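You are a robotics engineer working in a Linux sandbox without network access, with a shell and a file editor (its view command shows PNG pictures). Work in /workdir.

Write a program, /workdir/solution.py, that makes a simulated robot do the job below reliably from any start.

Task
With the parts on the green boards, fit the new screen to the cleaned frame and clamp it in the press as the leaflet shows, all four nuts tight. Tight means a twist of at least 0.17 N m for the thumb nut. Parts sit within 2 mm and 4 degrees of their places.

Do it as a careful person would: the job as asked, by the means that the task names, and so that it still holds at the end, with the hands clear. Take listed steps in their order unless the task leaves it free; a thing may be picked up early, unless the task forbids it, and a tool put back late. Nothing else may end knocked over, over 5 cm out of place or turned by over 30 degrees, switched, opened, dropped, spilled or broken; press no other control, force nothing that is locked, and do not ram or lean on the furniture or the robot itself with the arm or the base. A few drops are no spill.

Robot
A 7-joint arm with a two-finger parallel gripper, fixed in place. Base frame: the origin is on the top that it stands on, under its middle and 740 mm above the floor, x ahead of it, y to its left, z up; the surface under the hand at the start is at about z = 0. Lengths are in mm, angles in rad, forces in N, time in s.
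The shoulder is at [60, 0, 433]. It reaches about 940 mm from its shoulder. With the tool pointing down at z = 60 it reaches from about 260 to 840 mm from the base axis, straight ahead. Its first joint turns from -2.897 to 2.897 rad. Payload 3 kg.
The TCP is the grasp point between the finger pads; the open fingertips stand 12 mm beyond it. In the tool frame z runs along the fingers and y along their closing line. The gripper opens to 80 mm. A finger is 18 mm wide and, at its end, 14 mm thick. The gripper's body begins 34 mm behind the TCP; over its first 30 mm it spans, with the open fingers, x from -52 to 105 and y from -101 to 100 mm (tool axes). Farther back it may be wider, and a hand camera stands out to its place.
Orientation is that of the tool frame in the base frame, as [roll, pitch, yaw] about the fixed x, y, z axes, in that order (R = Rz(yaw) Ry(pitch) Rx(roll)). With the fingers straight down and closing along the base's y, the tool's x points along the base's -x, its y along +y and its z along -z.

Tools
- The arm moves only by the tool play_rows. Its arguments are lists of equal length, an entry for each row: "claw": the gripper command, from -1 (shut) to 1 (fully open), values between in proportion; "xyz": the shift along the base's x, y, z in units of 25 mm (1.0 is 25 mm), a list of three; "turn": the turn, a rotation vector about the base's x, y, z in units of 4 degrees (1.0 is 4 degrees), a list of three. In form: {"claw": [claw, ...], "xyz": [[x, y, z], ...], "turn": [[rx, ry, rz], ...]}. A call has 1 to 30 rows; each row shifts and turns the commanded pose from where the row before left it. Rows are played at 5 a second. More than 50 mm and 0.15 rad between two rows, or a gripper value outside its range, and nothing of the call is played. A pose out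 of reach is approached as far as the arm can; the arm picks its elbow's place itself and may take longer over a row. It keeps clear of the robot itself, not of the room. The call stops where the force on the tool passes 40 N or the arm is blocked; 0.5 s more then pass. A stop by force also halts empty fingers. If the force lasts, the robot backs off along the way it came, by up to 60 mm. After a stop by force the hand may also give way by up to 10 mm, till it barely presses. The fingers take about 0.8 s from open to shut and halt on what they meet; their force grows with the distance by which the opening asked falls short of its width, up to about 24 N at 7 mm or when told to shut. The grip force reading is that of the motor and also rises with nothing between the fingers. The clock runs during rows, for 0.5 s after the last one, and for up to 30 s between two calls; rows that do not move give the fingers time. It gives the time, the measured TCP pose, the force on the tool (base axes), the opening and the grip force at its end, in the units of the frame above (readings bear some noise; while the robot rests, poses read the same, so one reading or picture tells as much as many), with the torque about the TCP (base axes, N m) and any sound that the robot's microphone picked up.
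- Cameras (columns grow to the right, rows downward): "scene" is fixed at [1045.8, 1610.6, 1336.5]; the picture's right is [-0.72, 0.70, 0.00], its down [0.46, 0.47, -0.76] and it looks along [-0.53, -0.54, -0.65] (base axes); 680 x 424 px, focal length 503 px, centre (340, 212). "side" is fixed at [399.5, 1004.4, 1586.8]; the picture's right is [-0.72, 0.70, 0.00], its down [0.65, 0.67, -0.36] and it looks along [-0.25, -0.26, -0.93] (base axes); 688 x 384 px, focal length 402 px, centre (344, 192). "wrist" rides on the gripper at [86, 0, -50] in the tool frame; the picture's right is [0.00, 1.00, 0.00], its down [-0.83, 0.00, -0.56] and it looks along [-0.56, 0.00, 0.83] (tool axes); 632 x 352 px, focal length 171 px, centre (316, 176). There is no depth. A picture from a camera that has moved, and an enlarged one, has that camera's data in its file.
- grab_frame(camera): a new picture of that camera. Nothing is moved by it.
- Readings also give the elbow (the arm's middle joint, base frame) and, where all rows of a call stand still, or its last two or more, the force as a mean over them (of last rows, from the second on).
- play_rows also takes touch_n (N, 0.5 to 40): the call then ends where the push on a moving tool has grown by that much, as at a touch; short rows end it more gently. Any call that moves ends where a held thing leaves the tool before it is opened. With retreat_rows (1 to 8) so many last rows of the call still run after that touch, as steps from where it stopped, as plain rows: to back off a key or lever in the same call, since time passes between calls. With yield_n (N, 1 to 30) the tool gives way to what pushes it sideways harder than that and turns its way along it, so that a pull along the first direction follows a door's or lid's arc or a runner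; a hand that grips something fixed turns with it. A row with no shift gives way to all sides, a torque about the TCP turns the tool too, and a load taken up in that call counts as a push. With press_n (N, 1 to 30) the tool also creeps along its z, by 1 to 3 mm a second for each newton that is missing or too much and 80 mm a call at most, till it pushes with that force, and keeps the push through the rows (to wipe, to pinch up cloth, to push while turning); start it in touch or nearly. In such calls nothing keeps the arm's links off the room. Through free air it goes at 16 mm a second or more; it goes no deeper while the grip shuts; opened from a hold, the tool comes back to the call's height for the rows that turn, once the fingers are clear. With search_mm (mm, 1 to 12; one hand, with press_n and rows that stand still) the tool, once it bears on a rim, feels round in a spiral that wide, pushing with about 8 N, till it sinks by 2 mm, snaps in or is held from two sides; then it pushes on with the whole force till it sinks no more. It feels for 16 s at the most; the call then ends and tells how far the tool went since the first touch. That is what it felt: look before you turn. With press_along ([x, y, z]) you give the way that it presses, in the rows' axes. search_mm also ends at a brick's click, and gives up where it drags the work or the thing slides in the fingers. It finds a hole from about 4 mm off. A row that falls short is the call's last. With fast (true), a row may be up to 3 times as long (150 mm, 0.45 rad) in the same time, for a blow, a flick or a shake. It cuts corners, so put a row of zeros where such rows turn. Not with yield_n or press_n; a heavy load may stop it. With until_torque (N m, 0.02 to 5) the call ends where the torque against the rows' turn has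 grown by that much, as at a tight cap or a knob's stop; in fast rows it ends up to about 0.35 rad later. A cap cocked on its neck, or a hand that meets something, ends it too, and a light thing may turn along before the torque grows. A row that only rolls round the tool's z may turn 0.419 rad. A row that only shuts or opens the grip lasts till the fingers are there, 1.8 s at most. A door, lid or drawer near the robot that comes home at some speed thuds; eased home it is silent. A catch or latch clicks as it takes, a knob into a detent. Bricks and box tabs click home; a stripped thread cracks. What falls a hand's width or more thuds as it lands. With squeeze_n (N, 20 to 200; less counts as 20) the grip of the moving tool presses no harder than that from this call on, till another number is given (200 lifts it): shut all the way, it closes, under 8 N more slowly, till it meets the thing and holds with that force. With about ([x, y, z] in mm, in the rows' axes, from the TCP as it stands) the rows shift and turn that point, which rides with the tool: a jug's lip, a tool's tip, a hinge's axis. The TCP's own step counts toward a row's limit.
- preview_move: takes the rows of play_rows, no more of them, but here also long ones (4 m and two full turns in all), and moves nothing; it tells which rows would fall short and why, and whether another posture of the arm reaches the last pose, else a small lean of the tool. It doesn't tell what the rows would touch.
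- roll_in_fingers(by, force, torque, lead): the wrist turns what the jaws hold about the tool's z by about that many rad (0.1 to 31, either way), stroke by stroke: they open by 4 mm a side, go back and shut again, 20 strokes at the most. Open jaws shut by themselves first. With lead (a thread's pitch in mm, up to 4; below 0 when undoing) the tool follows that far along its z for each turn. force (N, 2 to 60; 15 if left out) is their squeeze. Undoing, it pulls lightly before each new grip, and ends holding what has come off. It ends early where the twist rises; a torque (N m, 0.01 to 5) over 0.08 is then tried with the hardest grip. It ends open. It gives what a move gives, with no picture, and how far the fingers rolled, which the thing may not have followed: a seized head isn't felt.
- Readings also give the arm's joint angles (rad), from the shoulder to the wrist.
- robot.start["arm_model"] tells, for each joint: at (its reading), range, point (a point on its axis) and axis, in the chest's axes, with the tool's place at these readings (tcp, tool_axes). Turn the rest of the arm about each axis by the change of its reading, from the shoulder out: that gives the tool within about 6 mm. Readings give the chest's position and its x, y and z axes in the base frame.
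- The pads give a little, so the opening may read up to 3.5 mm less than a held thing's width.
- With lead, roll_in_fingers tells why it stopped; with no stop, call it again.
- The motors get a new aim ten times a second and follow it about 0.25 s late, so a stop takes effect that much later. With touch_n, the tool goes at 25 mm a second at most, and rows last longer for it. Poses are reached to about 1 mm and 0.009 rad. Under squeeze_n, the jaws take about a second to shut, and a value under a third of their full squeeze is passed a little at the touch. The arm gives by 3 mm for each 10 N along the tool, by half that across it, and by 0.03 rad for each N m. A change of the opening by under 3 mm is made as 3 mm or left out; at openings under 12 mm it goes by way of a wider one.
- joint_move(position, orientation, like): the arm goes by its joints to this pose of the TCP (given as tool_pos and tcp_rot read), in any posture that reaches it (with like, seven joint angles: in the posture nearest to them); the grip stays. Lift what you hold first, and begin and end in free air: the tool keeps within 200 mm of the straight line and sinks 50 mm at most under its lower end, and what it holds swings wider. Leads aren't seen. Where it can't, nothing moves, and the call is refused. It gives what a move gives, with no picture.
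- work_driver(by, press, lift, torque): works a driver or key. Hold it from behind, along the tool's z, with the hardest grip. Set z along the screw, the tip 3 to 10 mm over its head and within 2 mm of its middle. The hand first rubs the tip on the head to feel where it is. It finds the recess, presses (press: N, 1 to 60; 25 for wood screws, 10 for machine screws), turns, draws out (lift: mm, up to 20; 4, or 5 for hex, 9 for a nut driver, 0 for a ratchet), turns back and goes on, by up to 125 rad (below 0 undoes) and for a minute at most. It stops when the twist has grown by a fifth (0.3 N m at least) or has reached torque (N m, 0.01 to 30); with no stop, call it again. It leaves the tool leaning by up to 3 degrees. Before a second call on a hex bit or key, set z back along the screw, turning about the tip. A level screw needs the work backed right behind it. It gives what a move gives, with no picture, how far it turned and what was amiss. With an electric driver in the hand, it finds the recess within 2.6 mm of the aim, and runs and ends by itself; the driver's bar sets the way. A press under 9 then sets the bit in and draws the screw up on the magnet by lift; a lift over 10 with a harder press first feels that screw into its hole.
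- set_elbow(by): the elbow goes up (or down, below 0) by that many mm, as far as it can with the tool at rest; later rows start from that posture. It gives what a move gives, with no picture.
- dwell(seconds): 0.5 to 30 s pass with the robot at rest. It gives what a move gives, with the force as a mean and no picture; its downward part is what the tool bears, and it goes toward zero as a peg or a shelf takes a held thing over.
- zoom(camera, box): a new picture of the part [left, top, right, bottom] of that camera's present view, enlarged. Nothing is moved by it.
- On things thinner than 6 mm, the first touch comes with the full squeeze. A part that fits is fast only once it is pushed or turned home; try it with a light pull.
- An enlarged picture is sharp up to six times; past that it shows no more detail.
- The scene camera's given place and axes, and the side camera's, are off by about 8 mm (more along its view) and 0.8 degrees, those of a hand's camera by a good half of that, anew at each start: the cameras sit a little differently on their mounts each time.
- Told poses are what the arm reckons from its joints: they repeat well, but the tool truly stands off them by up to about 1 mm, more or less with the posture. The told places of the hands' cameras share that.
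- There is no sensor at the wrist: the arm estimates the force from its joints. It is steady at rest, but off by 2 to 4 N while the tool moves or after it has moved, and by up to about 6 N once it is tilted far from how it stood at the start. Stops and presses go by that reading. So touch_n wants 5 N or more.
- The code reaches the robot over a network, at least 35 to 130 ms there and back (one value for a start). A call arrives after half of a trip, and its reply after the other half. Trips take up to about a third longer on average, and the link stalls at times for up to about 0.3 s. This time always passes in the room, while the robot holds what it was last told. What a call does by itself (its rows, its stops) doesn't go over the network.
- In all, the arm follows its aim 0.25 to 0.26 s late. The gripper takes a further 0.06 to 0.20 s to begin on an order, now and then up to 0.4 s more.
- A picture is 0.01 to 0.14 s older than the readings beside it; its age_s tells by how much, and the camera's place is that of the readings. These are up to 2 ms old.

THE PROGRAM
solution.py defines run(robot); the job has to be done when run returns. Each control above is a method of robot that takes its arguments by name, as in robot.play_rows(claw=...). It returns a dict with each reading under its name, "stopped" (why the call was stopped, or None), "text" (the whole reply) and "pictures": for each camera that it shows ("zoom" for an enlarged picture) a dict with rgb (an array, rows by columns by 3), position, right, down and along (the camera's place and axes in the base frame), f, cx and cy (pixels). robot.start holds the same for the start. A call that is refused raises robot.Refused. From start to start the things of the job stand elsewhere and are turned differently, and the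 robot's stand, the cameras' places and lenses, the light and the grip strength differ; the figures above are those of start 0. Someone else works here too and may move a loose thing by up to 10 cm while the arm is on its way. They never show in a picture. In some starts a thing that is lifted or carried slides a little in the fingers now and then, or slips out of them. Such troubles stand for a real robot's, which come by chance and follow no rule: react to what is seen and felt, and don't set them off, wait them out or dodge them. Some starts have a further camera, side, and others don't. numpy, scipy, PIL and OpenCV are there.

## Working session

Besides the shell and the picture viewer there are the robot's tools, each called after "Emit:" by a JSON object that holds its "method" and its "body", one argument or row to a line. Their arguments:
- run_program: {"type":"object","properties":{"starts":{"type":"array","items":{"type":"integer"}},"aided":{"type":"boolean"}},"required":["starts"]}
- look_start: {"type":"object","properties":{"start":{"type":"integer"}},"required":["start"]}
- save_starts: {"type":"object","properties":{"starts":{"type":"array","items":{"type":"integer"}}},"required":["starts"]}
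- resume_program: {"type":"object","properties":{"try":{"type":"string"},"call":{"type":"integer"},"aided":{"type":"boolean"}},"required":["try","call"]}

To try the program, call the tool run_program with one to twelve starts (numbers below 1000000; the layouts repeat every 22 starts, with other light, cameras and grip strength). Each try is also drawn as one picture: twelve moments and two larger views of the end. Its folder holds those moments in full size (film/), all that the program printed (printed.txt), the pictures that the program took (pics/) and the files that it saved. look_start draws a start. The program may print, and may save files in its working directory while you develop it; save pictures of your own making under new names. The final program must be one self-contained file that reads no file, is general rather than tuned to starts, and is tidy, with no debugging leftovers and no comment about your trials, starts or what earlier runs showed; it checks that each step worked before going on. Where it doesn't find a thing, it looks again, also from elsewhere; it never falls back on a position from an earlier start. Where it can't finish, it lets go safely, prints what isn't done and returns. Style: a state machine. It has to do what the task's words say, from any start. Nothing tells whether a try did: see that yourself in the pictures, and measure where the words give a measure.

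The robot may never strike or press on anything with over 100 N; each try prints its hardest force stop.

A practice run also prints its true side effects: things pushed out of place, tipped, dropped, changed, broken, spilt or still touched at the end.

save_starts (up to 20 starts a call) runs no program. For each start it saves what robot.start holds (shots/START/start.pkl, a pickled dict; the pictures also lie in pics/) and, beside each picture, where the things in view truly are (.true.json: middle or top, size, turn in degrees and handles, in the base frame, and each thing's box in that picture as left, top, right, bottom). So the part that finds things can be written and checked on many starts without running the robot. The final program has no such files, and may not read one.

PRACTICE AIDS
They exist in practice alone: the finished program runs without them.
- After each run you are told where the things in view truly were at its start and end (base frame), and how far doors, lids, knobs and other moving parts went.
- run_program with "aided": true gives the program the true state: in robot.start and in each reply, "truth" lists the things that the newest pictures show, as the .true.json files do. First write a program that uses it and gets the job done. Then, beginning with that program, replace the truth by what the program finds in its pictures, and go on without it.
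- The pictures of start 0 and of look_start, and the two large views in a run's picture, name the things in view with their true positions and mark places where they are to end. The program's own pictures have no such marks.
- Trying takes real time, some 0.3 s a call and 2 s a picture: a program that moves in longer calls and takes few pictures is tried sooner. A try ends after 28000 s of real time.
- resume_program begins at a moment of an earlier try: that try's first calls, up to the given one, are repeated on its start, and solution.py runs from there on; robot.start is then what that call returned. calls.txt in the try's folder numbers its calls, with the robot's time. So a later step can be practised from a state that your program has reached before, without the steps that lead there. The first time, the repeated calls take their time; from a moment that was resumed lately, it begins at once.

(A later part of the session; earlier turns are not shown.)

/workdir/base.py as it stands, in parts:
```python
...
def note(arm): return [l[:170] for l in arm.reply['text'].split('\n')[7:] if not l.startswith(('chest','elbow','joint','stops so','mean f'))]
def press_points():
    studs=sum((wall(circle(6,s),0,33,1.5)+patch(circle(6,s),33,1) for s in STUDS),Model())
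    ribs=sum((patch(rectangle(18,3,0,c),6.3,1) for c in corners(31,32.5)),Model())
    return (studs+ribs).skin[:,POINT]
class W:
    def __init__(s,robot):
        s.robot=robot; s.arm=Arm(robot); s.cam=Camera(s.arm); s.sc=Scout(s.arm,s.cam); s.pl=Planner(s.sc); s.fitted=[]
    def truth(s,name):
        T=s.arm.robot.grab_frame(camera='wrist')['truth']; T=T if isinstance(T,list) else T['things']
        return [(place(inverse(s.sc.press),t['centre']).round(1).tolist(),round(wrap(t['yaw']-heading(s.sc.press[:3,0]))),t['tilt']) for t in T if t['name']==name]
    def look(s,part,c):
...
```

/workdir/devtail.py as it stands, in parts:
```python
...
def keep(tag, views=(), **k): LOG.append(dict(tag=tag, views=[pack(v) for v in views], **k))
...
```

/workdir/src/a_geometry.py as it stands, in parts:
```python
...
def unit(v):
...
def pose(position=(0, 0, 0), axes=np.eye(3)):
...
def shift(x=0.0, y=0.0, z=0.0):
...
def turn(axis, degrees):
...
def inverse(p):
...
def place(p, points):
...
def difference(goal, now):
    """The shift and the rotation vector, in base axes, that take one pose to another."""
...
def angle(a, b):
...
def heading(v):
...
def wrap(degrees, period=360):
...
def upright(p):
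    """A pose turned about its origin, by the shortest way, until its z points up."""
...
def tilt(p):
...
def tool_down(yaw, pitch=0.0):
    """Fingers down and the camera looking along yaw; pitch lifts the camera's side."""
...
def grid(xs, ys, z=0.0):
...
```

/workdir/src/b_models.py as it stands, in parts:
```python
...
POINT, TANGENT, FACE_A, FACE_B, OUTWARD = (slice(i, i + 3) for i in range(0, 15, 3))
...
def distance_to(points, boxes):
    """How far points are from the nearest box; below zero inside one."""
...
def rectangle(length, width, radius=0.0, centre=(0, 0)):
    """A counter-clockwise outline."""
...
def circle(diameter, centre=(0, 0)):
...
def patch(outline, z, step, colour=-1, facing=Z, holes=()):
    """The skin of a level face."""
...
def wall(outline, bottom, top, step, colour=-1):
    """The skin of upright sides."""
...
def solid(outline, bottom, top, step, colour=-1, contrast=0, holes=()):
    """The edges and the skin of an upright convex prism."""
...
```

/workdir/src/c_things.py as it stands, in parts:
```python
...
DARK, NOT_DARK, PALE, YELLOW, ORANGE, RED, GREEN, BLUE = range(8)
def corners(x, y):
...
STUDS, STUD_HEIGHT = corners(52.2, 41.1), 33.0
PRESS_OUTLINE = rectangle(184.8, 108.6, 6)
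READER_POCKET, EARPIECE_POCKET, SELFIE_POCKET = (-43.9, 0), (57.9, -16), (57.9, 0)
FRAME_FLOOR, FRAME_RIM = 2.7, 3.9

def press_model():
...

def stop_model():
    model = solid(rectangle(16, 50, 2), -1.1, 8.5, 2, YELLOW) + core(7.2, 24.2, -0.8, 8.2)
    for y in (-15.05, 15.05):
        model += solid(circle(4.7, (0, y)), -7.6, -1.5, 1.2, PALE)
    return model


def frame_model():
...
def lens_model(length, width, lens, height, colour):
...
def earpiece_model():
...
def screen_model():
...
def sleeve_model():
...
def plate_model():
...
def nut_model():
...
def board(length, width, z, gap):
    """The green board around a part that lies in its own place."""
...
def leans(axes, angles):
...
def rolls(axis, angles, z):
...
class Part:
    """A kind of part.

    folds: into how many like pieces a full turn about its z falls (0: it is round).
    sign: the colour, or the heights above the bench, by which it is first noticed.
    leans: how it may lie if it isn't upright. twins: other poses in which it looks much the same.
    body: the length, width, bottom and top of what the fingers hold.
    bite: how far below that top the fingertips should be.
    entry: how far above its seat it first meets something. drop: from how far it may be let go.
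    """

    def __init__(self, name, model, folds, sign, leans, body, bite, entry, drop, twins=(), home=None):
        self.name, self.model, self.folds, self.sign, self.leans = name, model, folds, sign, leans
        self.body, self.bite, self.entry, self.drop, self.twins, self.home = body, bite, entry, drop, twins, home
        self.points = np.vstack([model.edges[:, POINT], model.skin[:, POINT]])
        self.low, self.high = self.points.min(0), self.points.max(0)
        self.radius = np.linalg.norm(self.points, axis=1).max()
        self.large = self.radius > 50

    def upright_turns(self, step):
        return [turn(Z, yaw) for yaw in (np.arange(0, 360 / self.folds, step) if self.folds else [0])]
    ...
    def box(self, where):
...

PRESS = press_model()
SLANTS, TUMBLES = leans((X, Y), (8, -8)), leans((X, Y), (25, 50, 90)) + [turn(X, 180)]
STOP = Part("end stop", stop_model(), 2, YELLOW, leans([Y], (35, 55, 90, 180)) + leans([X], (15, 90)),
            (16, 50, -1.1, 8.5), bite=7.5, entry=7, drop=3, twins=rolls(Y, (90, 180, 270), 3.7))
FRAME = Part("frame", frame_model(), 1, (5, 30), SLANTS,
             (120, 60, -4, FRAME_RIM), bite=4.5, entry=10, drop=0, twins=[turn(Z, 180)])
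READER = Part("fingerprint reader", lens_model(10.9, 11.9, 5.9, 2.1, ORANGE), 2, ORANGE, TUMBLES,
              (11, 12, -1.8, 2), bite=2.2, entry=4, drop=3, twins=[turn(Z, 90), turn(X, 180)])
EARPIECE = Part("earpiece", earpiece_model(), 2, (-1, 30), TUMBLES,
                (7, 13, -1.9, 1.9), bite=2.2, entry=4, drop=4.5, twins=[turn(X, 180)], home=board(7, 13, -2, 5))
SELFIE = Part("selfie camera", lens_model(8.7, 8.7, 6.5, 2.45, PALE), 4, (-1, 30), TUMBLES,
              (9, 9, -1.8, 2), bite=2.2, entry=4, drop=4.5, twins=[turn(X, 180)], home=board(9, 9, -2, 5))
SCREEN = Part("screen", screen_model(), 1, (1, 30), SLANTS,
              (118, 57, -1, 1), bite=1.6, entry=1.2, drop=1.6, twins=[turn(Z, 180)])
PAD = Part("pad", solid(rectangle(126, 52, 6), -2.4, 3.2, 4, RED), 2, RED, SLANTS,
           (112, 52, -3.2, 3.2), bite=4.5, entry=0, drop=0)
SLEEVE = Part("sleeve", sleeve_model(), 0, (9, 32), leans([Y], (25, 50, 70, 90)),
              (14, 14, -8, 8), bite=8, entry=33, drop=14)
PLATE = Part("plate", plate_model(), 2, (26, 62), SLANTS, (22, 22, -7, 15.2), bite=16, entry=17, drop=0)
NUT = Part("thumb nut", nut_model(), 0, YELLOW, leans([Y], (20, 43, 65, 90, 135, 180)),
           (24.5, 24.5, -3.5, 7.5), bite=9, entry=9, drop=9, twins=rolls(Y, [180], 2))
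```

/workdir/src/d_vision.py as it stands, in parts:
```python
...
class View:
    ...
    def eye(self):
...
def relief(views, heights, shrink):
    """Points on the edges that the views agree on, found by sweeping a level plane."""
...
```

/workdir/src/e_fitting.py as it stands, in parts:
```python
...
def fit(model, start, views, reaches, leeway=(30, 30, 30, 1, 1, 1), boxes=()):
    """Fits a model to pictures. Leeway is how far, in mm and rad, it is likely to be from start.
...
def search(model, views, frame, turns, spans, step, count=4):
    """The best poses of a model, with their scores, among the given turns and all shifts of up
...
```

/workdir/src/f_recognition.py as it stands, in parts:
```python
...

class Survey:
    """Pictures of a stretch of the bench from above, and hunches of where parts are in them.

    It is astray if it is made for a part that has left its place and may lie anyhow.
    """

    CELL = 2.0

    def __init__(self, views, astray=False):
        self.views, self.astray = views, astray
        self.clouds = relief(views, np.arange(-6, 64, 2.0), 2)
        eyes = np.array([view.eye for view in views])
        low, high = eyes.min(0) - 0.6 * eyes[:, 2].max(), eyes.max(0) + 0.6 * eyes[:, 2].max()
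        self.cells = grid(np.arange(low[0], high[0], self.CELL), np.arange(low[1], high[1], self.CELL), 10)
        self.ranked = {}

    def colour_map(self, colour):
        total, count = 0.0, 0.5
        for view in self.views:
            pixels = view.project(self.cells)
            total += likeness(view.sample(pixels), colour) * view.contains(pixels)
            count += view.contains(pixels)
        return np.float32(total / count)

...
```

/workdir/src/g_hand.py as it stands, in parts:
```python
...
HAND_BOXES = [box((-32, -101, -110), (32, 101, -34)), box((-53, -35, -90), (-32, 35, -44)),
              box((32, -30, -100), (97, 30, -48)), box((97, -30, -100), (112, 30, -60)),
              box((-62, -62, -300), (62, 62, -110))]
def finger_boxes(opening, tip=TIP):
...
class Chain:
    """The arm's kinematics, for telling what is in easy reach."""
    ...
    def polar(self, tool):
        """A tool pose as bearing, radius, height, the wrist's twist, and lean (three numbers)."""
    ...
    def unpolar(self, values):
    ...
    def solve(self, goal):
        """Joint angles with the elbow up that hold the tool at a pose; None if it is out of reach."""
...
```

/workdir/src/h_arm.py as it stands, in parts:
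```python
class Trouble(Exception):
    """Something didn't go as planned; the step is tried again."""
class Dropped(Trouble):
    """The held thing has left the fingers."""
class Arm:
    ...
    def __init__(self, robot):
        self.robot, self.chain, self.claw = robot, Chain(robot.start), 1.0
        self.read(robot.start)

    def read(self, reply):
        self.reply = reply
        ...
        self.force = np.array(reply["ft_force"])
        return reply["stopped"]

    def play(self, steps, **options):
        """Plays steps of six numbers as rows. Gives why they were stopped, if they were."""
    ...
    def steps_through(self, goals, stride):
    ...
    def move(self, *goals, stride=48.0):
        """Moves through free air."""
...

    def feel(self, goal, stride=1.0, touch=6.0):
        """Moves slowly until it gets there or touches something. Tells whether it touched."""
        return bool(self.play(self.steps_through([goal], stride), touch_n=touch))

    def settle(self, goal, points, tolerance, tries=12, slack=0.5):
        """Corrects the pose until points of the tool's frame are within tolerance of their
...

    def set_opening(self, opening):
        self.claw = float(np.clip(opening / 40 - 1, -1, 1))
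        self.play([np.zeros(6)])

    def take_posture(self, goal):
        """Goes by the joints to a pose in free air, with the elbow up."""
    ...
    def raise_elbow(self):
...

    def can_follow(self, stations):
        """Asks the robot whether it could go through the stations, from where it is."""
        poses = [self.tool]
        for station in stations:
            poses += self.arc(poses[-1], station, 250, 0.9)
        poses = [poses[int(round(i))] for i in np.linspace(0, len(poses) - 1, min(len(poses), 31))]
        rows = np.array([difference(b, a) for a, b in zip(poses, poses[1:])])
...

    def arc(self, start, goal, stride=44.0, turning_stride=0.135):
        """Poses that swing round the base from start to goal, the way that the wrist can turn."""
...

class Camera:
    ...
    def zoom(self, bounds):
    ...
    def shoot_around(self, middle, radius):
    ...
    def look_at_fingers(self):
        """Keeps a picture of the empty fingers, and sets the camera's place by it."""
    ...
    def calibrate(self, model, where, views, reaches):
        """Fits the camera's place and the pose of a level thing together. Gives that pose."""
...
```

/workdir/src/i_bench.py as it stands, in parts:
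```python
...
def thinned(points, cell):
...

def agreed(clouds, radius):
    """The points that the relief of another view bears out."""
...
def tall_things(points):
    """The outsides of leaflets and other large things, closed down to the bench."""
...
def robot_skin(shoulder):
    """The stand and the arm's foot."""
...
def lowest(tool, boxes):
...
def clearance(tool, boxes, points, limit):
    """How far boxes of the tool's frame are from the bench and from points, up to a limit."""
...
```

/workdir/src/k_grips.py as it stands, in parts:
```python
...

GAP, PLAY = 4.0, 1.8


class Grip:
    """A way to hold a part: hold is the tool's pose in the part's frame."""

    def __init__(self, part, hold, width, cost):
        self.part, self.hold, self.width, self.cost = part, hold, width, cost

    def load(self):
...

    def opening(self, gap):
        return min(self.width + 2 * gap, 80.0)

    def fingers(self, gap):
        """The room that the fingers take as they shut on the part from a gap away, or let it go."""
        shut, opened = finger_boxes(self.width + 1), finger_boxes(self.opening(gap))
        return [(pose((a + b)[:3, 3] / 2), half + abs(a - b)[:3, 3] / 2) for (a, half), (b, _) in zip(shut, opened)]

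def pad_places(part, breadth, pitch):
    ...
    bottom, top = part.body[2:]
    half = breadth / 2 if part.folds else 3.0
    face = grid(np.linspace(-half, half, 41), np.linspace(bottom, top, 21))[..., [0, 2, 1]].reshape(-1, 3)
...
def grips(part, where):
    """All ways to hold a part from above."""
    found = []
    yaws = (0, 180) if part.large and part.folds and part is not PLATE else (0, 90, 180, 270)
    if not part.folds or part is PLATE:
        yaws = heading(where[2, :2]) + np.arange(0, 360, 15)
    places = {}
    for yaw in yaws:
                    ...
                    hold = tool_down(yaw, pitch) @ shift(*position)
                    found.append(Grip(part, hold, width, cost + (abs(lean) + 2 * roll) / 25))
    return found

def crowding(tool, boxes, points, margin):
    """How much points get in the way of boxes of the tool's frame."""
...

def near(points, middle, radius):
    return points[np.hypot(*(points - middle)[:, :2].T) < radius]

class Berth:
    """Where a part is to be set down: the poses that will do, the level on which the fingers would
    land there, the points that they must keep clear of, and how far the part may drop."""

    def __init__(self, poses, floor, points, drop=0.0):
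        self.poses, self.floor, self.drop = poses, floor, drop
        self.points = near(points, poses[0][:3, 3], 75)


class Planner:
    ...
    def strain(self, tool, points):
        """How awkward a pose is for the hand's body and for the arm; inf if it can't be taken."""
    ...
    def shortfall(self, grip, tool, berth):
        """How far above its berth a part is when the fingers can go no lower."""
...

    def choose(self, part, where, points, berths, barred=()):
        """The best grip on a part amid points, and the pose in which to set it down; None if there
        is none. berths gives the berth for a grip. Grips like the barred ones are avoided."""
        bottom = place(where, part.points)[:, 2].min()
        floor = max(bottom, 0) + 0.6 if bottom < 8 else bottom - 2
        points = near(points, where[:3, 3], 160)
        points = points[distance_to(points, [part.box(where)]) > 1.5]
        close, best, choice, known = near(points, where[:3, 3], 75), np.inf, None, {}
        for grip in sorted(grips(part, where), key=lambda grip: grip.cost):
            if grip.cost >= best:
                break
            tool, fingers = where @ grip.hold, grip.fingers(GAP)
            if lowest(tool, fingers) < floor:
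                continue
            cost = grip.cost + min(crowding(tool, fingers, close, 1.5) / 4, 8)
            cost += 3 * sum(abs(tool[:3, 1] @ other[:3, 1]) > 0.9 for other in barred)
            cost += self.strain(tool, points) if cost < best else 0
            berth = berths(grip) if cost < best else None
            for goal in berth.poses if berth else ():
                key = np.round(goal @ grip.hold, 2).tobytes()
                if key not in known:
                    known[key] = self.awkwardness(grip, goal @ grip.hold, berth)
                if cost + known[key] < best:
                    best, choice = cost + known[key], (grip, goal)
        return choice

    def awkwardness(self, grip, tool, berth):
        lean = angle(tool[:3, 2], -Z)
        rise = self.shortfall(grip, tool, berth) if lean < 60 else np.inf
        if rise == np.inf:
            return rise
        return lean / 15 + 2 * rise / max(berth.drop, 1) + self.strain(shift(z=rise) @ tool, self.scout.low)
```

View /workdir/v/a.png

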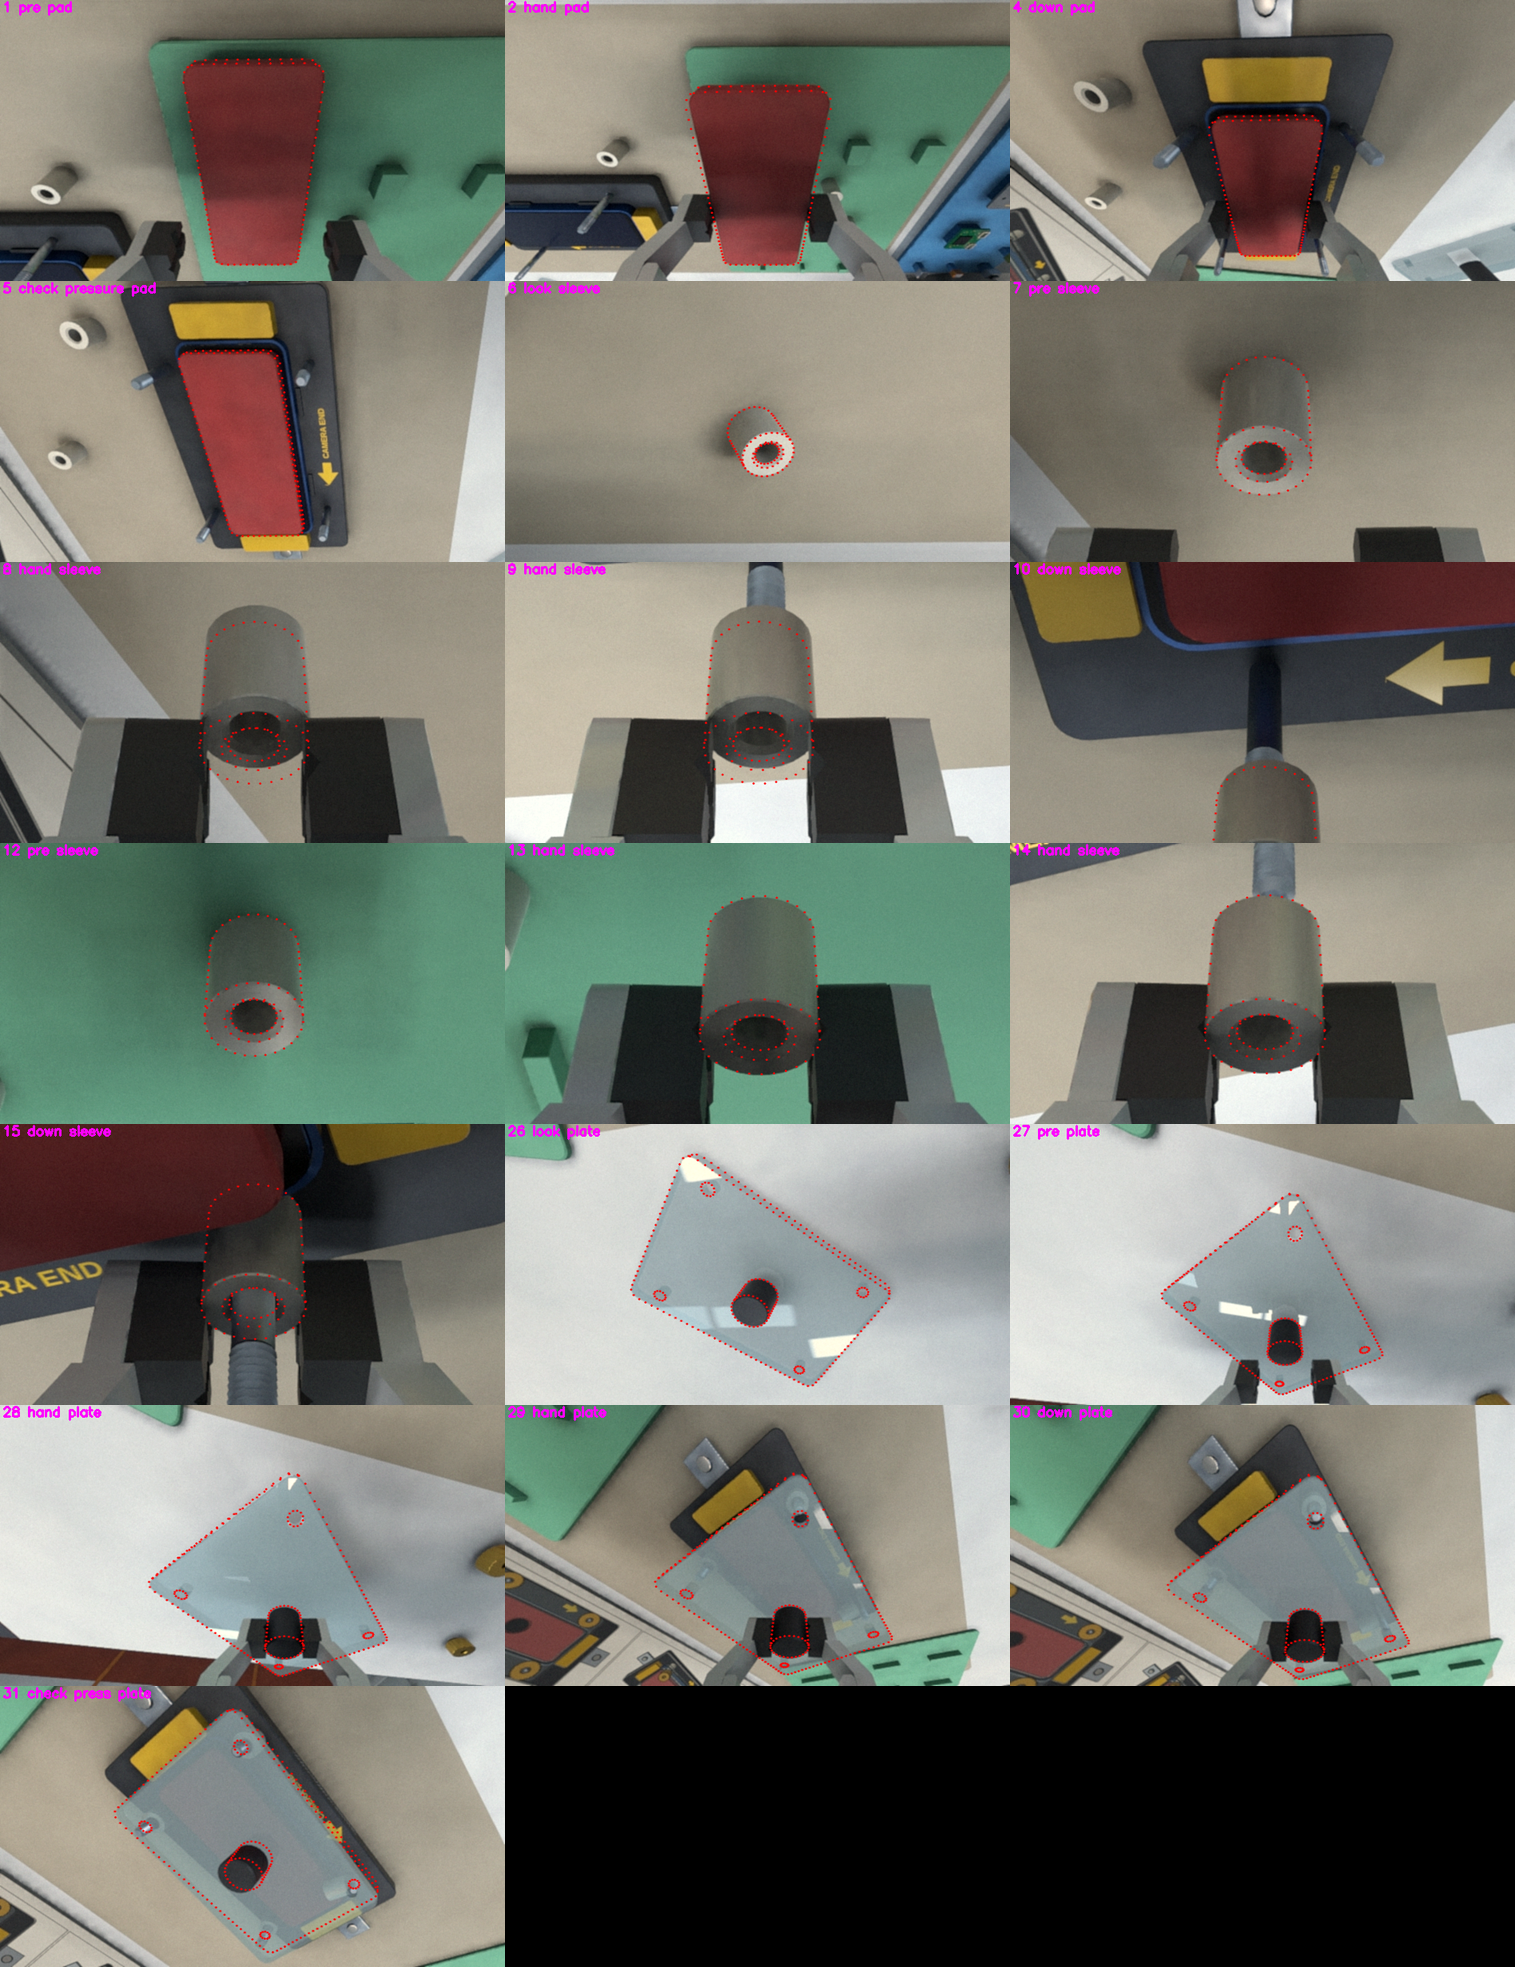

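```bash
cd /workdir && python3 - <<'E'
# ---------------- things
s=open('src/c_things.py').read()
s=s.replace("FRAME_FLOOR, FRAME_RIM = 2.7, 3.9","FRAME_FLOOR, FRAME_RIM = 2.75, 3.9")
s=s.replace('''def stop_model():''','''def press_points():
    """The press as an obstacle."""
    model = patch(PRESS_OUTLINE, 0, 3) + wall(PRESS_OUTLINE, -12, 0.5, 2)
    for stud, rib in zip(STUDS, corners(31, 32.5)):
        model += wall(circle(6, stud), 0, STUD_HEIGHT, 1.5) + patch(circle(6, stud), STUD_HEIGHT, 1)
        model += patch(rectangle(18, 3, 0, rib), 6.3, 1)
    return model.skin[:, POINT]


def stop_model():''')
s=s.replace("PRESS = press_model()","PRESS, PRESS_POINTS = press_model(), press_points()")
s=s.replace('''    entry: how far above its seat it first meets something. drop: from how far it may be let go.
    """

    def __init__(self, name, model, folds, sign, leans, body, bite, entry, drop, twins=(), home=None):''','''    entry: how far above its seat it first meets something. drop: from how far it may be let go.
    rests: the tilts at which it stays put on the bench. home: what is around it in its own place.
    """

    def __init__(self, name, model, folds, sign, leans, body, bite, entry, drop, rests=(0,), twins=(), home=None):''')
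s=s.replace('''        self.body, self.bite, self.entry, self.drop, self.twins, self.home = body, bite, entry, drop, twins, home
''','''        self.body, self.bite, self.entry, self.drop = body, bite, entry, drop
        self.rests, self.twins, self.home = rests, twins, home
''')
a=s.index('STOP = Part(')
s=s[:a]+'''STOP = Part("end stop", stop_model(), 2, YELLOW, leans([Y], (35, 55, 90, 180)) + leans([X], (15, 90)),
            (16, 50, -1.1, 8.5), bite=7, entry=7, drop=3, rests=(0, 50, 90), twins=rolls(Y, (90, 180, 270), 3.7))
FRAME = Part("frame", frame_model(), 1, (5, 30), SLANTS,
             (120, 60, -4, FRAME_RIM), bite=4.5, entry=10, drop=0, twins=[turn(Z, 180)])
READER = Part("fingerprint reader", lens_model(10.9, 11.9, 5.9, 2.1, ORANGE), 2, ORANGE, TUMBLES,
              (11, 12, -1.8, 2), bite=2.2, entry=4, drop=3.5, rests=(0, 90), twins=[turn(Z, 90), turn(X, 180)])
EARPIECE = Part("earpiece", earpiece_model(), 2, (-1, 30), TUMBLES, (7, 13, -1.9, 1.9), bite=2, entry=4, drop=6,
                rests=(0, 90), twins=[turn(X, 180)], home=board(7, 13, -2, 5))
SELFIE = Part("selfie camera", lens_model(8.7, 8.7, 6.5, 2.45, PALE), 4, (-1, 30), TUMBLES, (9, 9, -1.8, 2),
              bite=2.2, entry=4, drop=4.5, rests=(0, 90), twins=[turn(X, 180)], home=board(9, 9, -2, 5))
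SCREEN = Part("screen", screen_model(), 1, (1, 30), SLANTS,
              (118, 57, -1, 1), bite=1.6, entry=1.2, drop=2.2, twins=[turn(Z, 180)])
PAD = Part("pad", solid(rectangle(126, 52, 6), -2.4, 3.2, 4, RED), 2, RED, SLANTS,
           (112, 52, -3.2, 3.2), bite=4.5, entry=0, drop=0)
SLEEVE = Part("sleeve", sleeve_model(), 0, (9, 32), leans([Y], (25, 50, 70, 90)),
              (14, 14, -8, 8), bite=8, entry=33, drop=5, rests=(0, 90))
PLATE = Part("plate", plate_model(), 2, (26, 62), SLANTS, (22, 22, -7, 15.2), bite=16, entry=17, drop=0)
NUT = Part("thumb nut", nut_model(), 0, YELLOW, leans([Y], (20, 43, 65, 90, 135, 180)),
           (24.5, 24.5, -3.5, 7.5), bite=9, entry=9, drop=0, rests=(0, 90), twins=rolls(Y, [180], 2))

# The leaflet's steps: each part, what it is placed by (the press or the frame), and its seat there.
CROSSWISE = [STUDS[i] for i in (0, 2, 1, 3)]
STEPS = ([(STOP, PRESS, (x, 0, 1.2)) for x in (-76.85, 76.85)]
         + [(FRAME, PRESS, (0, 0, 4.05)),
            (READER, FRAME, (*READER_POCKET, FRAME_FLOOR - 2)),
            (EARPIECE, FRAME, (*EARPIECE_POCKET, FRAME_FLOOR - 2)),
            (SELFIE, FRAME, (*SELFIE_POCKET, FRAME_FLOOR - 2.3)),
            (SCREEN, FRAME, (0, 0, FRAME_FLOOR + 0.9)),
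            (PAD, FRAME, (0, 0, FRAME_FLOOR + 5.3))]
         + [(SLEEVE, PRESS, (*stud, 8)) for stud in STUDS]
         + [(PLATE, PRESS, (0, 0, 31))]
         + [(NUT, PRESS, (*stud, 31.5)) for stud in CROSSWISE])
'''
open('src/c_things.py','w').write(s)

# ---------------- survey
s=open('src/f_recognition.py').read()
a=s.index('class Survey:'); b=s.index('    def colour_map')
s=s[:a]+'''class Survey:
    """Pictures of the bench from above, and hunches of where parts are in them.

    It covers what lies within reach of a middle. If it is astray, it is made for a part that has
    left its place and may lie anyhow.
    """

    CELL = 2.0

    def __init__(self, views, middle, reach, astray):
        self.views, self.astray = views, astray
        self.clouds = relief(views, np.arange(-6, 64, 2.0), 2)
        self.cells = grid(*(np.arange(centre - reach, centre + reach, self.CELL) for centre in middle[:2]), 10)
        self.ranked = {}

'''+s[b:]
open('src/f_recognition.py','w').write(s)

# ---------------- arm
s=open('src/h_arm.py').read()
s=s.replace('''        self.robot, self.chain, self.claw = robot, Chain(robot.start), 1.0
''','''        self.robot, self.chain = robot, Chain(robot.start)
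        self.claw, self.holding = 1.0, False
''')
s=s.replace('''        return reply["stopped"]

    def play(''','''        if self.holding and (self.opening < 2 or "left the" in (reply["stopped"] or "")):
            self.holding = False
            raise Dropped("the part has left the fingers")
        return reply["stopped"]

    def play(''')
a=s.index('    def feel('); b=s.index('    def settle(')
s=s[:a]+'''    def feel(self, goal, stride=1.0, touch=7.0):
        """Moves slowly until it gets there or touches something. Tells whether it touched.

        The force is only an estimate, so a stop counts once the tool gets no farther on a second go.
        """
        for attempt in range(6):
            before = self.tool[:3, 3]
            stopped = self.play(self.steps_through([goal], stride), touch_n=touch)
            left, went = (np.linalg.norm(self.tool[:3, 3] - point) for point in (goal[:3, 3], before))
            if not stopped or left < 0.8:
                return bool(stopped) or left > 1.5
            if attempt and went < 1:
                break
            stride = min(stride, 0.7)
        return True

    def press(self, force, rows=6, **options):
        """Pushes down with a force for a while, and eases off again. Gives the tool's pose under the push."""
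        self.play([np.zeros(6)] * rows, press_n=force, press_along=[0, 0, -1], **options)
        pressed = self.tool
        self.play([np.r_[0, 0, 0.3 * np.clip(self.force[2] - 1, 0, force), 0, 0, 0]])
        return pressed

'''+s[b:]
s=s.replace('''        self.claw = float(np.clip(opening / 40 - 1, -1, 1))
        self.play([np.zeros(6)])
''','''        claw, self.holding = float(np.clip(opening / 40 - 1, -1, 1)), False
        if claw != self.claw:
            self.claw = claw
            self.play([np.zeros(6)])
''')
s=s.replace('''    def can_follow(self, stations):
        """Asks the robot whether it could go through the stations, from where it is."""
        poses = [self.tool]
        for station in stations:
            poses += self.arc(poses[-1], station, 250, 0.9)
''','''    def can_follow(self, stations):
        """Asks the robot whether it could go through the stations, from where it is."""
        poses = [self.tool] + self.arcs(self.tool, stations, 200, 0.6)
''')
s=s.replace('''    def arc(self, start, goal''','''    def arcs(self, start, stations, *strides):
        return [p for a, b in zip([start] + stations, stations) for p in self.arc(a, b, *strides)]

    def arc(self, start, goal''')
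open('src/h_arm.py','w').write(s)
E
cat > src/j_scout.py <<'E'


class Scout:
    """Looks at the bench, keeps its map, and takes the hand from place to place."""

    HEADROOM = 60.0

    def __init__(self, arm, camera):
        self.arm, self.camera = arm, camera
        self.press = None
        self.tall = robot_skin(arm.chain.shoulder)
        self.low = np.zeros((0, 3))
        self.fitted = []
        self.surveys = []

    def press_points(self):
        """The press with all that has been fitted to it."""
        return np.vstack([place(self.press, PRESS_POINTS)] + [place(where, part.points) for part, where in self.fitted])

    def over(self, tool, height):
        """Two poses over a pose: the same, raised as far toward a height as the arm can, and one to
        swing from. That one keeps off the base, and doesn't lean where the wrist would flip."""
        chain = self.arm.chain
        values = chain.polar(tool)
        raised = [shift(z=rise) @ tool for rise in np.linspace(max(height - tool[2, 3], 0), 0, 6)]
        first = raised[0] if values[1] > 330 else next((p for p in raised if chain.solve(p) is not None), tool)
        values[1:3] = np.maximum(values[1:3], (300, height))
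        values[4:] *= values[1] > 640
        return [first, chain.unpolar(values)]

    def way(self, start, goal, boxes, margin=10.0):
        """The stations of the lowest clear way between two poses; None if there is none."""
        ends = [start, goal, self.over(start, 0)[1], self.over(goal, 0)[1]]
        headroom = self.HEADROOM + 10 * any(part is PLATE for part, _ in self.fitted)
        base = max(p[2, 3] - lowest(p, boxes) for p in ends) + headroom
        room = min(clearance(p, boxes, self.tall, margin) for p in (start, goal))
        for height in np.arange(max(base, min(start[2, 3], goal[2, 3])), 480, 30):
            stations = self.over(start, height) + self.over(goal, height)[::-1]
            if all(clearance(p, boxes, self.tall, margin) >= room for p in self.arm.arcs(start, stations, 15)):
                return stations + [goal]
        return None

    def can_visit(self, goals, boxes):
        """Whether there is a clear way through the goals that the arm can follow."""
        ways = [self.way(before, goal, boxes) for before, goal in zip([self.arm.tool] + goals, goals)]
        return None not in ways and self.arm.can_follow(sum(ways, []))

    def hand(self, load=()):
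        return HAND_BOXES + finger_boxes(self.arm.opening) + list(load)

    def travel(self, goal, load=(), opening=None):
        """Goes up, across and down to a pose. The fingers may be set to an opening on top."""
        arm = self.arm
        stations = self.way(arm.tool, goal, self.hand(load))
        if stations is None:
            raise Trouble("there is no clear way")
        if stations[0][2, 3] > arm.tool[2, 3] + 3:
            arm.move(stations[0])
        poses = [arm.tool] + arm.arcs(arm.tool, stations[1:-1])
        arm.move(*[p for last, p in zip(poses, poses[1:]) if abs(difference(p, last)).max() > 0.02] or stations[-2:-1])
        arm.raise_elbow()
        if opening is not None:
            arm.set_opening(opening)
        if stations[-2][2, 3] > goal[2, 3] + 1:
            arm.move(goal, stride=30)

    def eye_at(self, point, yaw, pitch):
        """The tool's pose that has the camera at a point."""
        turned = tool_down(yaw, pitch)
        return shift(*(point - place(turned, self.camera.mount[:3, 3]))) @ turned

    def find_press(self):
        arm, camera = self.arm, self.camera
        arm.rise(max(400 - arm.tool[2, 3], 0))
        first = arm.chain.polar(arm.tool)[0]
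        for bearing in sorted((first, 0, 60, -60, 120, -120), key=lambda b: abs(b - first)):
            arm.take_posture(arm.chain.unpolar(np.r_[bearing, 450, 430, 0, 0, 0, 0]) @ turn(Y, 12))
            view = camera.zoom((60, 0, 572, 212))
            below = pose((*view.eye[:2], 12)) @ turn(Z, bearing) @ shift(x=120)
            for _, guess in search(PRESS, [view], below, leans([Z], range(0, 360, 5)), (330, 550, 0), 5.0, 3):
                close = camera.shoot_around(guess[:3, 3], 125)
                turns = leans([Z], np.r_[-8:9:2, 172:189:2])
                _, guess = search(PRESS, [close], guess, turns, (16, 16, 6), 2.0)[0]
                where, score = fit(PRESS, guess, [close], (4, 3, 2, 1.5, 1), (30, 30, 5, 0.003, 0.003, 1))
                if score > 0.4:
                    self.press = upright(where)
                    return
        raise Trouble("the press isn't to be seen")

    def overhead(self, eye, pitch):
        """A clear and reachable pose near the one that has the camera at a point; None if there is none."""
        tool = self.eye_at(eye, heading(-self.press[:3, 1]), pitch)
        away = (tool[:3, 3] - self.arm.chain.shoulder) * (1, 1, 0)
        tool = shift(*(unit(away) * np.clip(np.linalg.norm(away), 300, 760) - away)) @ tool
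        for _ in range(12):
            if self.arm.chain.solve(tool) is None:
                tool = shift(*(unit(away) * (20 if np.linalg.norm(away) < 450 else -20))) @ tool
            elif clearance(tool, self.hand(), self.tall, 20) < 20:
                tool = shift(z=30) @ tool
            else:
                return tool
        return None

    def pictures_from(self, eyes, pitch, bounds):
        views = []
        for tool in (self.overhead(eye, pitch) for eye in eyes):
            if tool is None or any(np.linalg.norm((tool - view.tool)[:3, 3]) < 40 for view in views):
                continue
            poses = self.arm.arc(self.arm.tool, tool)
            if views and all(clearance(p, self.hand(), self.tall, 15) >= 15 for p in poses):
                self.arm.move(*poses)
            else:
                self.travel(tool)
            views.append(self.camera.zoom(bounds))
        return views

    def fly_over(self, middle, columns, rows, height):
        spots = [(x, y, height) for i, y in enumerate(rows) for x in columns[::(-1) ** i]]
        eyes = place(pose(np.multiply(middle, (1, 1, 0)), self.press[:3, :3]), spots)
        return self.pictures_from(eyes, 25, self.camera.MIDDLE)

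    def survey_bench(self, aside=0):
        """Flies over the whole bench and maps it. The first time, it also notes what stands tall."""
        views = self.fly_over(self.press[:3, 3] + aside, (-340, -160, 20, 200), (280, 140, 0, -140, -280), 420)
        if not self.surveys:
            eyes = place(self.press, ((-60, 60, 420), (-130, 60, 460), (-130, 130, 410), (-200, 60, 420)))
            fronts = self.pictures_from(eyes, -18, self.camera.WIDE)
            self.press = self.camera.calibrate(PRESS, self.press, views + fronts, (6, 4, 3, 2, 1.5))
            self.tall = np.vstack([self.tall, tall_things(agreed(relief(fronts, np.arange(-10, 310, 4.0), 2), 6))])
        self.surveys.append(Survey(views, self.press[:3, 3], 620, bool(self.surveys)))
        self.low = thinned(agreed(self.surveys[-1].clouds, 3), 2)
        keep('survey', views, low=self.low, tall=self.tall, press=self.press)  #D

    def survey_around(self, middle, reach=170):
        """Looks over a part of the bench from lower down, and maps it anew."""
        views = self.fly_over(middle + 35 * self.press[:3, 1], (-90, 0, 90), (90, 0, -90), 250)
        if len(views) > 2:
            self.surveys.append(Survey(views, middle, reach, True))
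            fresh = near(thinned(agreed(self.surveys[-1].clouds, 2.5), 2), middle, reach)
            self.low = np.vstack([self.low[np.hypot(*(self.low - middle)[:, :2].T) > reach], fresh])
            keep('around', views, middle=middle)  #D

    def viewpoints(self, target, height, yaws=()):
        """Three clear and reachable poses from which the camera sees a point from different sides."""
        arm, boxes = self.arm, self.hand()
        now = heading(-arm.tool[:3, 0])
        patterns = ((0, ((-0.55, 0.4), (-0.55, -0.4), (0.03, 0))), (15, ((-0.45, 0.4), (-0.45, -0.4), (0.25, 0))),
                    (-20, ((-1.1, 0.35), (-1.1, -0.35), (-0.5, 0))))
        options = []
        for yaw, (pitch, offsets), aside, scale in itertools.product(
                yaws or now + np.arange(0, 360, 30), patterns, (0, 0.45, -0.45), (1, 1.25, 1.6, 2.2)):
            eyes = [target + place(turn(Z, yaw), (x, y + aside, 1)) * height * scale for x, y in offsets]
            tools = [self.eye_at(eye, yaw, pitch) for eye in eyes]
            cost = abs(wrap(yaw - now)) / 120 + abs(pitch) / 5 + 3 * abs(aside) + 6 * (scale - 1)
            options.append((cost + max(map(arm.chain.twist_cost, tools)), eyes, tools))
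        for _, eyes, tools in sorted(options, key=lambda option: option[0]):
            if (all(clearance(shift(z=rise) @ tool, boxes, self.tall, 15) >= 15 for tool in tools for rise in (0, 50, 100))
                    and all(cKDTree(np.linspace(eye, target + 15 * Z, 40)).query(self.tall)[0].min() > 10 for eye in eyes)
                    and all(arm.chain.solve(tool) is not None for tool in tools)):
                tools.sort(key=lambda tool: np.linalg.norm((tool - arm.tool)[:3, 3]))
                if self.can_visit(tools, boxes):
                    return tools
        raise Trouble("there is no place to look from")

    def inspect(self, target, large, yaws=()):
        """Three close pictures of a place, for a large part or a small one."""
        views = []
        for tool in self.viewpoints(target, 190 if large else 160, yaws):
            self.travel(tool)
            views.append(self.camera.shoot_around(target, 95 if large else 45))
        return views

    def measure_press(self):
        middle, camera = self.press[:3, 3], self.camera
        views = self.inspect(middle, True, [heading(-self.press[:3, 1]) + a for a in (0, 20, -20)])
        self.arm.set_opening(30)
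        camera.look_at_fingers()
        self.arm.set_opening(80)
        views += self.inspect(middle, True, [heading(self.press[:3, 0]) + a for a in (0, 20, -20)])
        self.press = camera.calibrate(PRESS, self.press, views, (3, 2, 1.5, 1, 0.8, 0.6, 0.6))

    def forget(self, part, where):
        self.low = self.low[distance_to(self.low, [part.box(where)]) > 2.5]

    def free_spots(self, radius, wish, taken):
        """Places on the bench, the nearest to a wish first, with nothing within a radius of them.
        taken: points that are known to belong to things."""
        local = place(inverse(self.press), self.low[abs(self.low[:, 2]) < 6])
        low, high = np.percentile(local, (1, 99), axis=0)
        spots = place(self.press, grid(*(np.arange(a + radius, b - radius, 12) for a, b in zip(low[:2], high[:2]))))
        spots = spots.reshape(-1, 3) * (1, 1, 0)
        things = np.vstack([self.low[self.low[:, 2] > 2.5], self.press_points(), self.tall, taken])
        room = cKDTree(things[:, :2]).query(spots[:, :2])[0] - radius
        plain = cKDTree(self.low[:, :2]).query(spots[:, :2])[0] - radius
        away = np.hypot(*(spots - self.arm.chain.shoulder)[:, :2].T)
        cost = np.linalg.norm(spots - wish, axis=1) + 4 * np.clip(25 - room, 0, None) + 4 * np.clip(-plain, 0, None)
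        cost += 2 * np.maximum(abs(away - 540) - 80, 0)
        fine = (room > 0) & (away > 330) & (away < 740)
        return spots[fine][np.argsort(cost[fine])]
E
python3 - <<'E'
s=open('/workdir/src/k_grips.py').read()
a=s.index('def near(points'); b=s.index('class Berth')
fn=s[a:b]; s=s[:a]+s[b:]
s=s.replace('''    """Where a part is to be set down: the poses that will do, the level on which the fingers would
    land there, the points that they must keep clear of, and how far the part may drop."""

    def __init__(self, poses, floor, points, drop=0.0):
        self.poses, self.floor, self.drop = poses, floor, drop
        self.points = near(points, poses[0][:3, 3], 75)
''','''    """Where a part is to be set down: the poses that will do with their costs, the level on which
    the fingers would land, the points that they must keep clear of, and how far the part may drop."""

    def __init__(self, poses, floor, points, drop):
        self.poses, self.floor, self.drop = poses, floor, drop
        self.points = near(points, poses[0][1][:3, 3], 75)


def bench_berth(grip, where, spot):
    """A berth on the bench, in which a part that lies anyhow is as nearly upright as may be."""
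    part, axis = grip.part, grip.hold[:3, 1]
    side = np.sign(np.cross(Z, where[:3, 2]) @ where[:3, :3] @ axis + 1e-9)
    poses = []
    for rest, beyond, yaw in itertools.product(part.rests, (0, 9, 18), range(0, 360, 45)):
        topples = part is STOP and rest == 0 and tilt(where) > 20
        if rest + beyond <= tilt(where) + 4 * (not beyond) and not topples:
            turned = turn(Z, yaw) @ turn(axis, side * (rest + beyond))
            lying = shift(*spot[:2], spot[2] - place(turned, part.points)[:, 2].min()) @ turned
            poses.append((rest / 10 + beyond / 8, lying))
    return Berth(poses or [(0, pose(spot - Z * part.low[2]))], spot[2] + 0.3, np.zeros((0, 3)), 0.5)
''')
a=s.index('    def choose(')
s=s[:a]+'''    def choose(self, part, where, points, berths, barred=()):
        """The best grip on a part amid points, and the pose in which to set it down; None if there
        is none. berths gives the berth for a grip. Tool poses like the barred ones are avoided."""
        bottom = place(where, part.points)[:, 2].min()
        floor = max(bottom, 0) + 0.6 if bottom < 8 else bottom - 2
        points = near(points, where[:3, 3], 160)
        points = points[(distance_to(points, [part.box(where)]) > 2.5) & (points[:, 2] > min(bottom, 5) + 2)]
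        solid_points = near(self.scout.press_points(), where[:3, 3], 160)
        close, solid_close = (near(cloud, where[:3, 3], 75) for cloud in (points, solid_points))
        best, choice, known = np.inf, None, {}
        for grip in sorted(grips(part, where), key=lambda grip: grip.cost):
            if grip.cost >= best:
                break
            tool, fingers = where @ grip.hold, grip.fingers()
            if lowest(tool, fingers) < floor or clearance(tool, fingers, solid_close, 0.3) < 0.3:
                continue
            cost = grip.cost + min(crowding(tool, fingers, close, 1.5) / 4, 8)
            cost += 3 * sum(abs(tool[:3, 1] @ other[:3, 1]) > 0.9 for other in barred)
            cost += 3 * sum(abs(difference(tool, other)[3:]).max() < 0.1 for other in barred)
            cost += self.strain(tool, np.vstack([points, solid_points])) if cost < best else 0
            berth = berths(grip) if cost < best else None
            for extra, goal in berth.poses if berth else ():
                key = np.round(goal @ grip.hold, 2).tobytes() + bytes([int(grip.width)])
                if key not in known and cost + extra < best:
                    known[key] = self.awkwardness(grip, goal @ grip.hold, berth)
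                if cost + extra + known.get(key, np.inf) < best:
                    best, choice = cost + extra + known[key], (grip, goal)
        if choice: say('plan', part.name, 'cost %.1f' % best, 'w', choice[0].width, 'gap', choice[0].gap, choice[0].hold[:3, 3], 'lean %.0f %.0f' % tuple(angle((w @ choice[0].hold)[:3, 2], -Z) for w in (where, choice[1])))  #D
        return choice

    def awkwardness(self, grip, tool, berth):
        lean = angle(tool[:3, 2], -Z)
        rise = self.shortfall(grip, tool, berth) if lean < 60 else np.inf
        if rise == np.inf:
            return rise
        points = np.vstack([near(self.scout.low, tool[:3, 3], 160), berth.points])
        return lean / 15 + 2 * rise / max(berth.drop, 1) + self.strain(shift(z=rise) @ tool, points)
'''
s=s.replace('''GAP, PLAY = 4.0, 1.8
''','''PLAY = 1.8
''')
s=s.replace('''    """A way to hold a part: hold is the tool's pose in the part's frame."""

    def __init__(self, part, hold, width, cost):
        self.part, self.hold, self.width, self.cost = part, hold, width, cost
''','''    """A way to hold a part: hold is the tool's pose in the part's frame, and gap is how far from
    the part the open fingers are."""

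    def __init__(self, part, hold, width, gap, cost):
        self.part, self.hold, self.width, self.gap, self.cost = part, hold, width, gap, cost
''')
s=s.replace('''    def opening(self, gap):
        return min(self.width + 2 * gap, 80.0)

    def fingers(self, gap):
        """The room that the fingers take as they shut on the part from a gap away, or let it go."""
        shut, opened = finger_boxes(self.width + 1), finger_boxes(self.opening(gap))
''','''    def fingers(self, gap=None):
        """The room that the fingers take as they shut on the part from a gap away, or let it go."""
        shut, opened = finger_boxes(self.width + 1), finger_boxes(self.width + 2 * (gap or self.gap))
''')
s=s.replace('''                    found.append(Grip(part, hold, width, cost + (abs(lean) + 2 * roll) / 25))
''','''                    cost += (abs(lean) + 2 * roll) / 25
                    found += [Grip(part, hold, width, 4, cost), Grip(part, hold, width, 2, cost + 1)]
''')
s=s.replace('''    yaws = (0, 180) if part.large and part.folds and part is not PLATE else (0, 90, 180, 270)
    if not part.folds or part is PLATE:
        yaws = heading(where[2, :2]) + np.arange(0, 360, 15)
''','''    yaws = (0, 180) if part.large else (0, 90, 180, 270)
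    if not part.folds or part is PLATE:
        yaws = heading(where[2, :2]) + np.arange(0, 360, 15)
''')
s=s.replace("half = breadth / 2 if part.folds else 3.0","half = breadth / 2 if part.folds and part is not PLATE else 3.0")
open('/workdir/src/k_grips.py','w').write(s)
s=open('/workdir/src/i_bench.py').read()
s=s.replace('def agreed(',fn+'def agreed(')
open('/workdir/src/i_bench.py','w').write(s)
E
```

```text
(no output)
```

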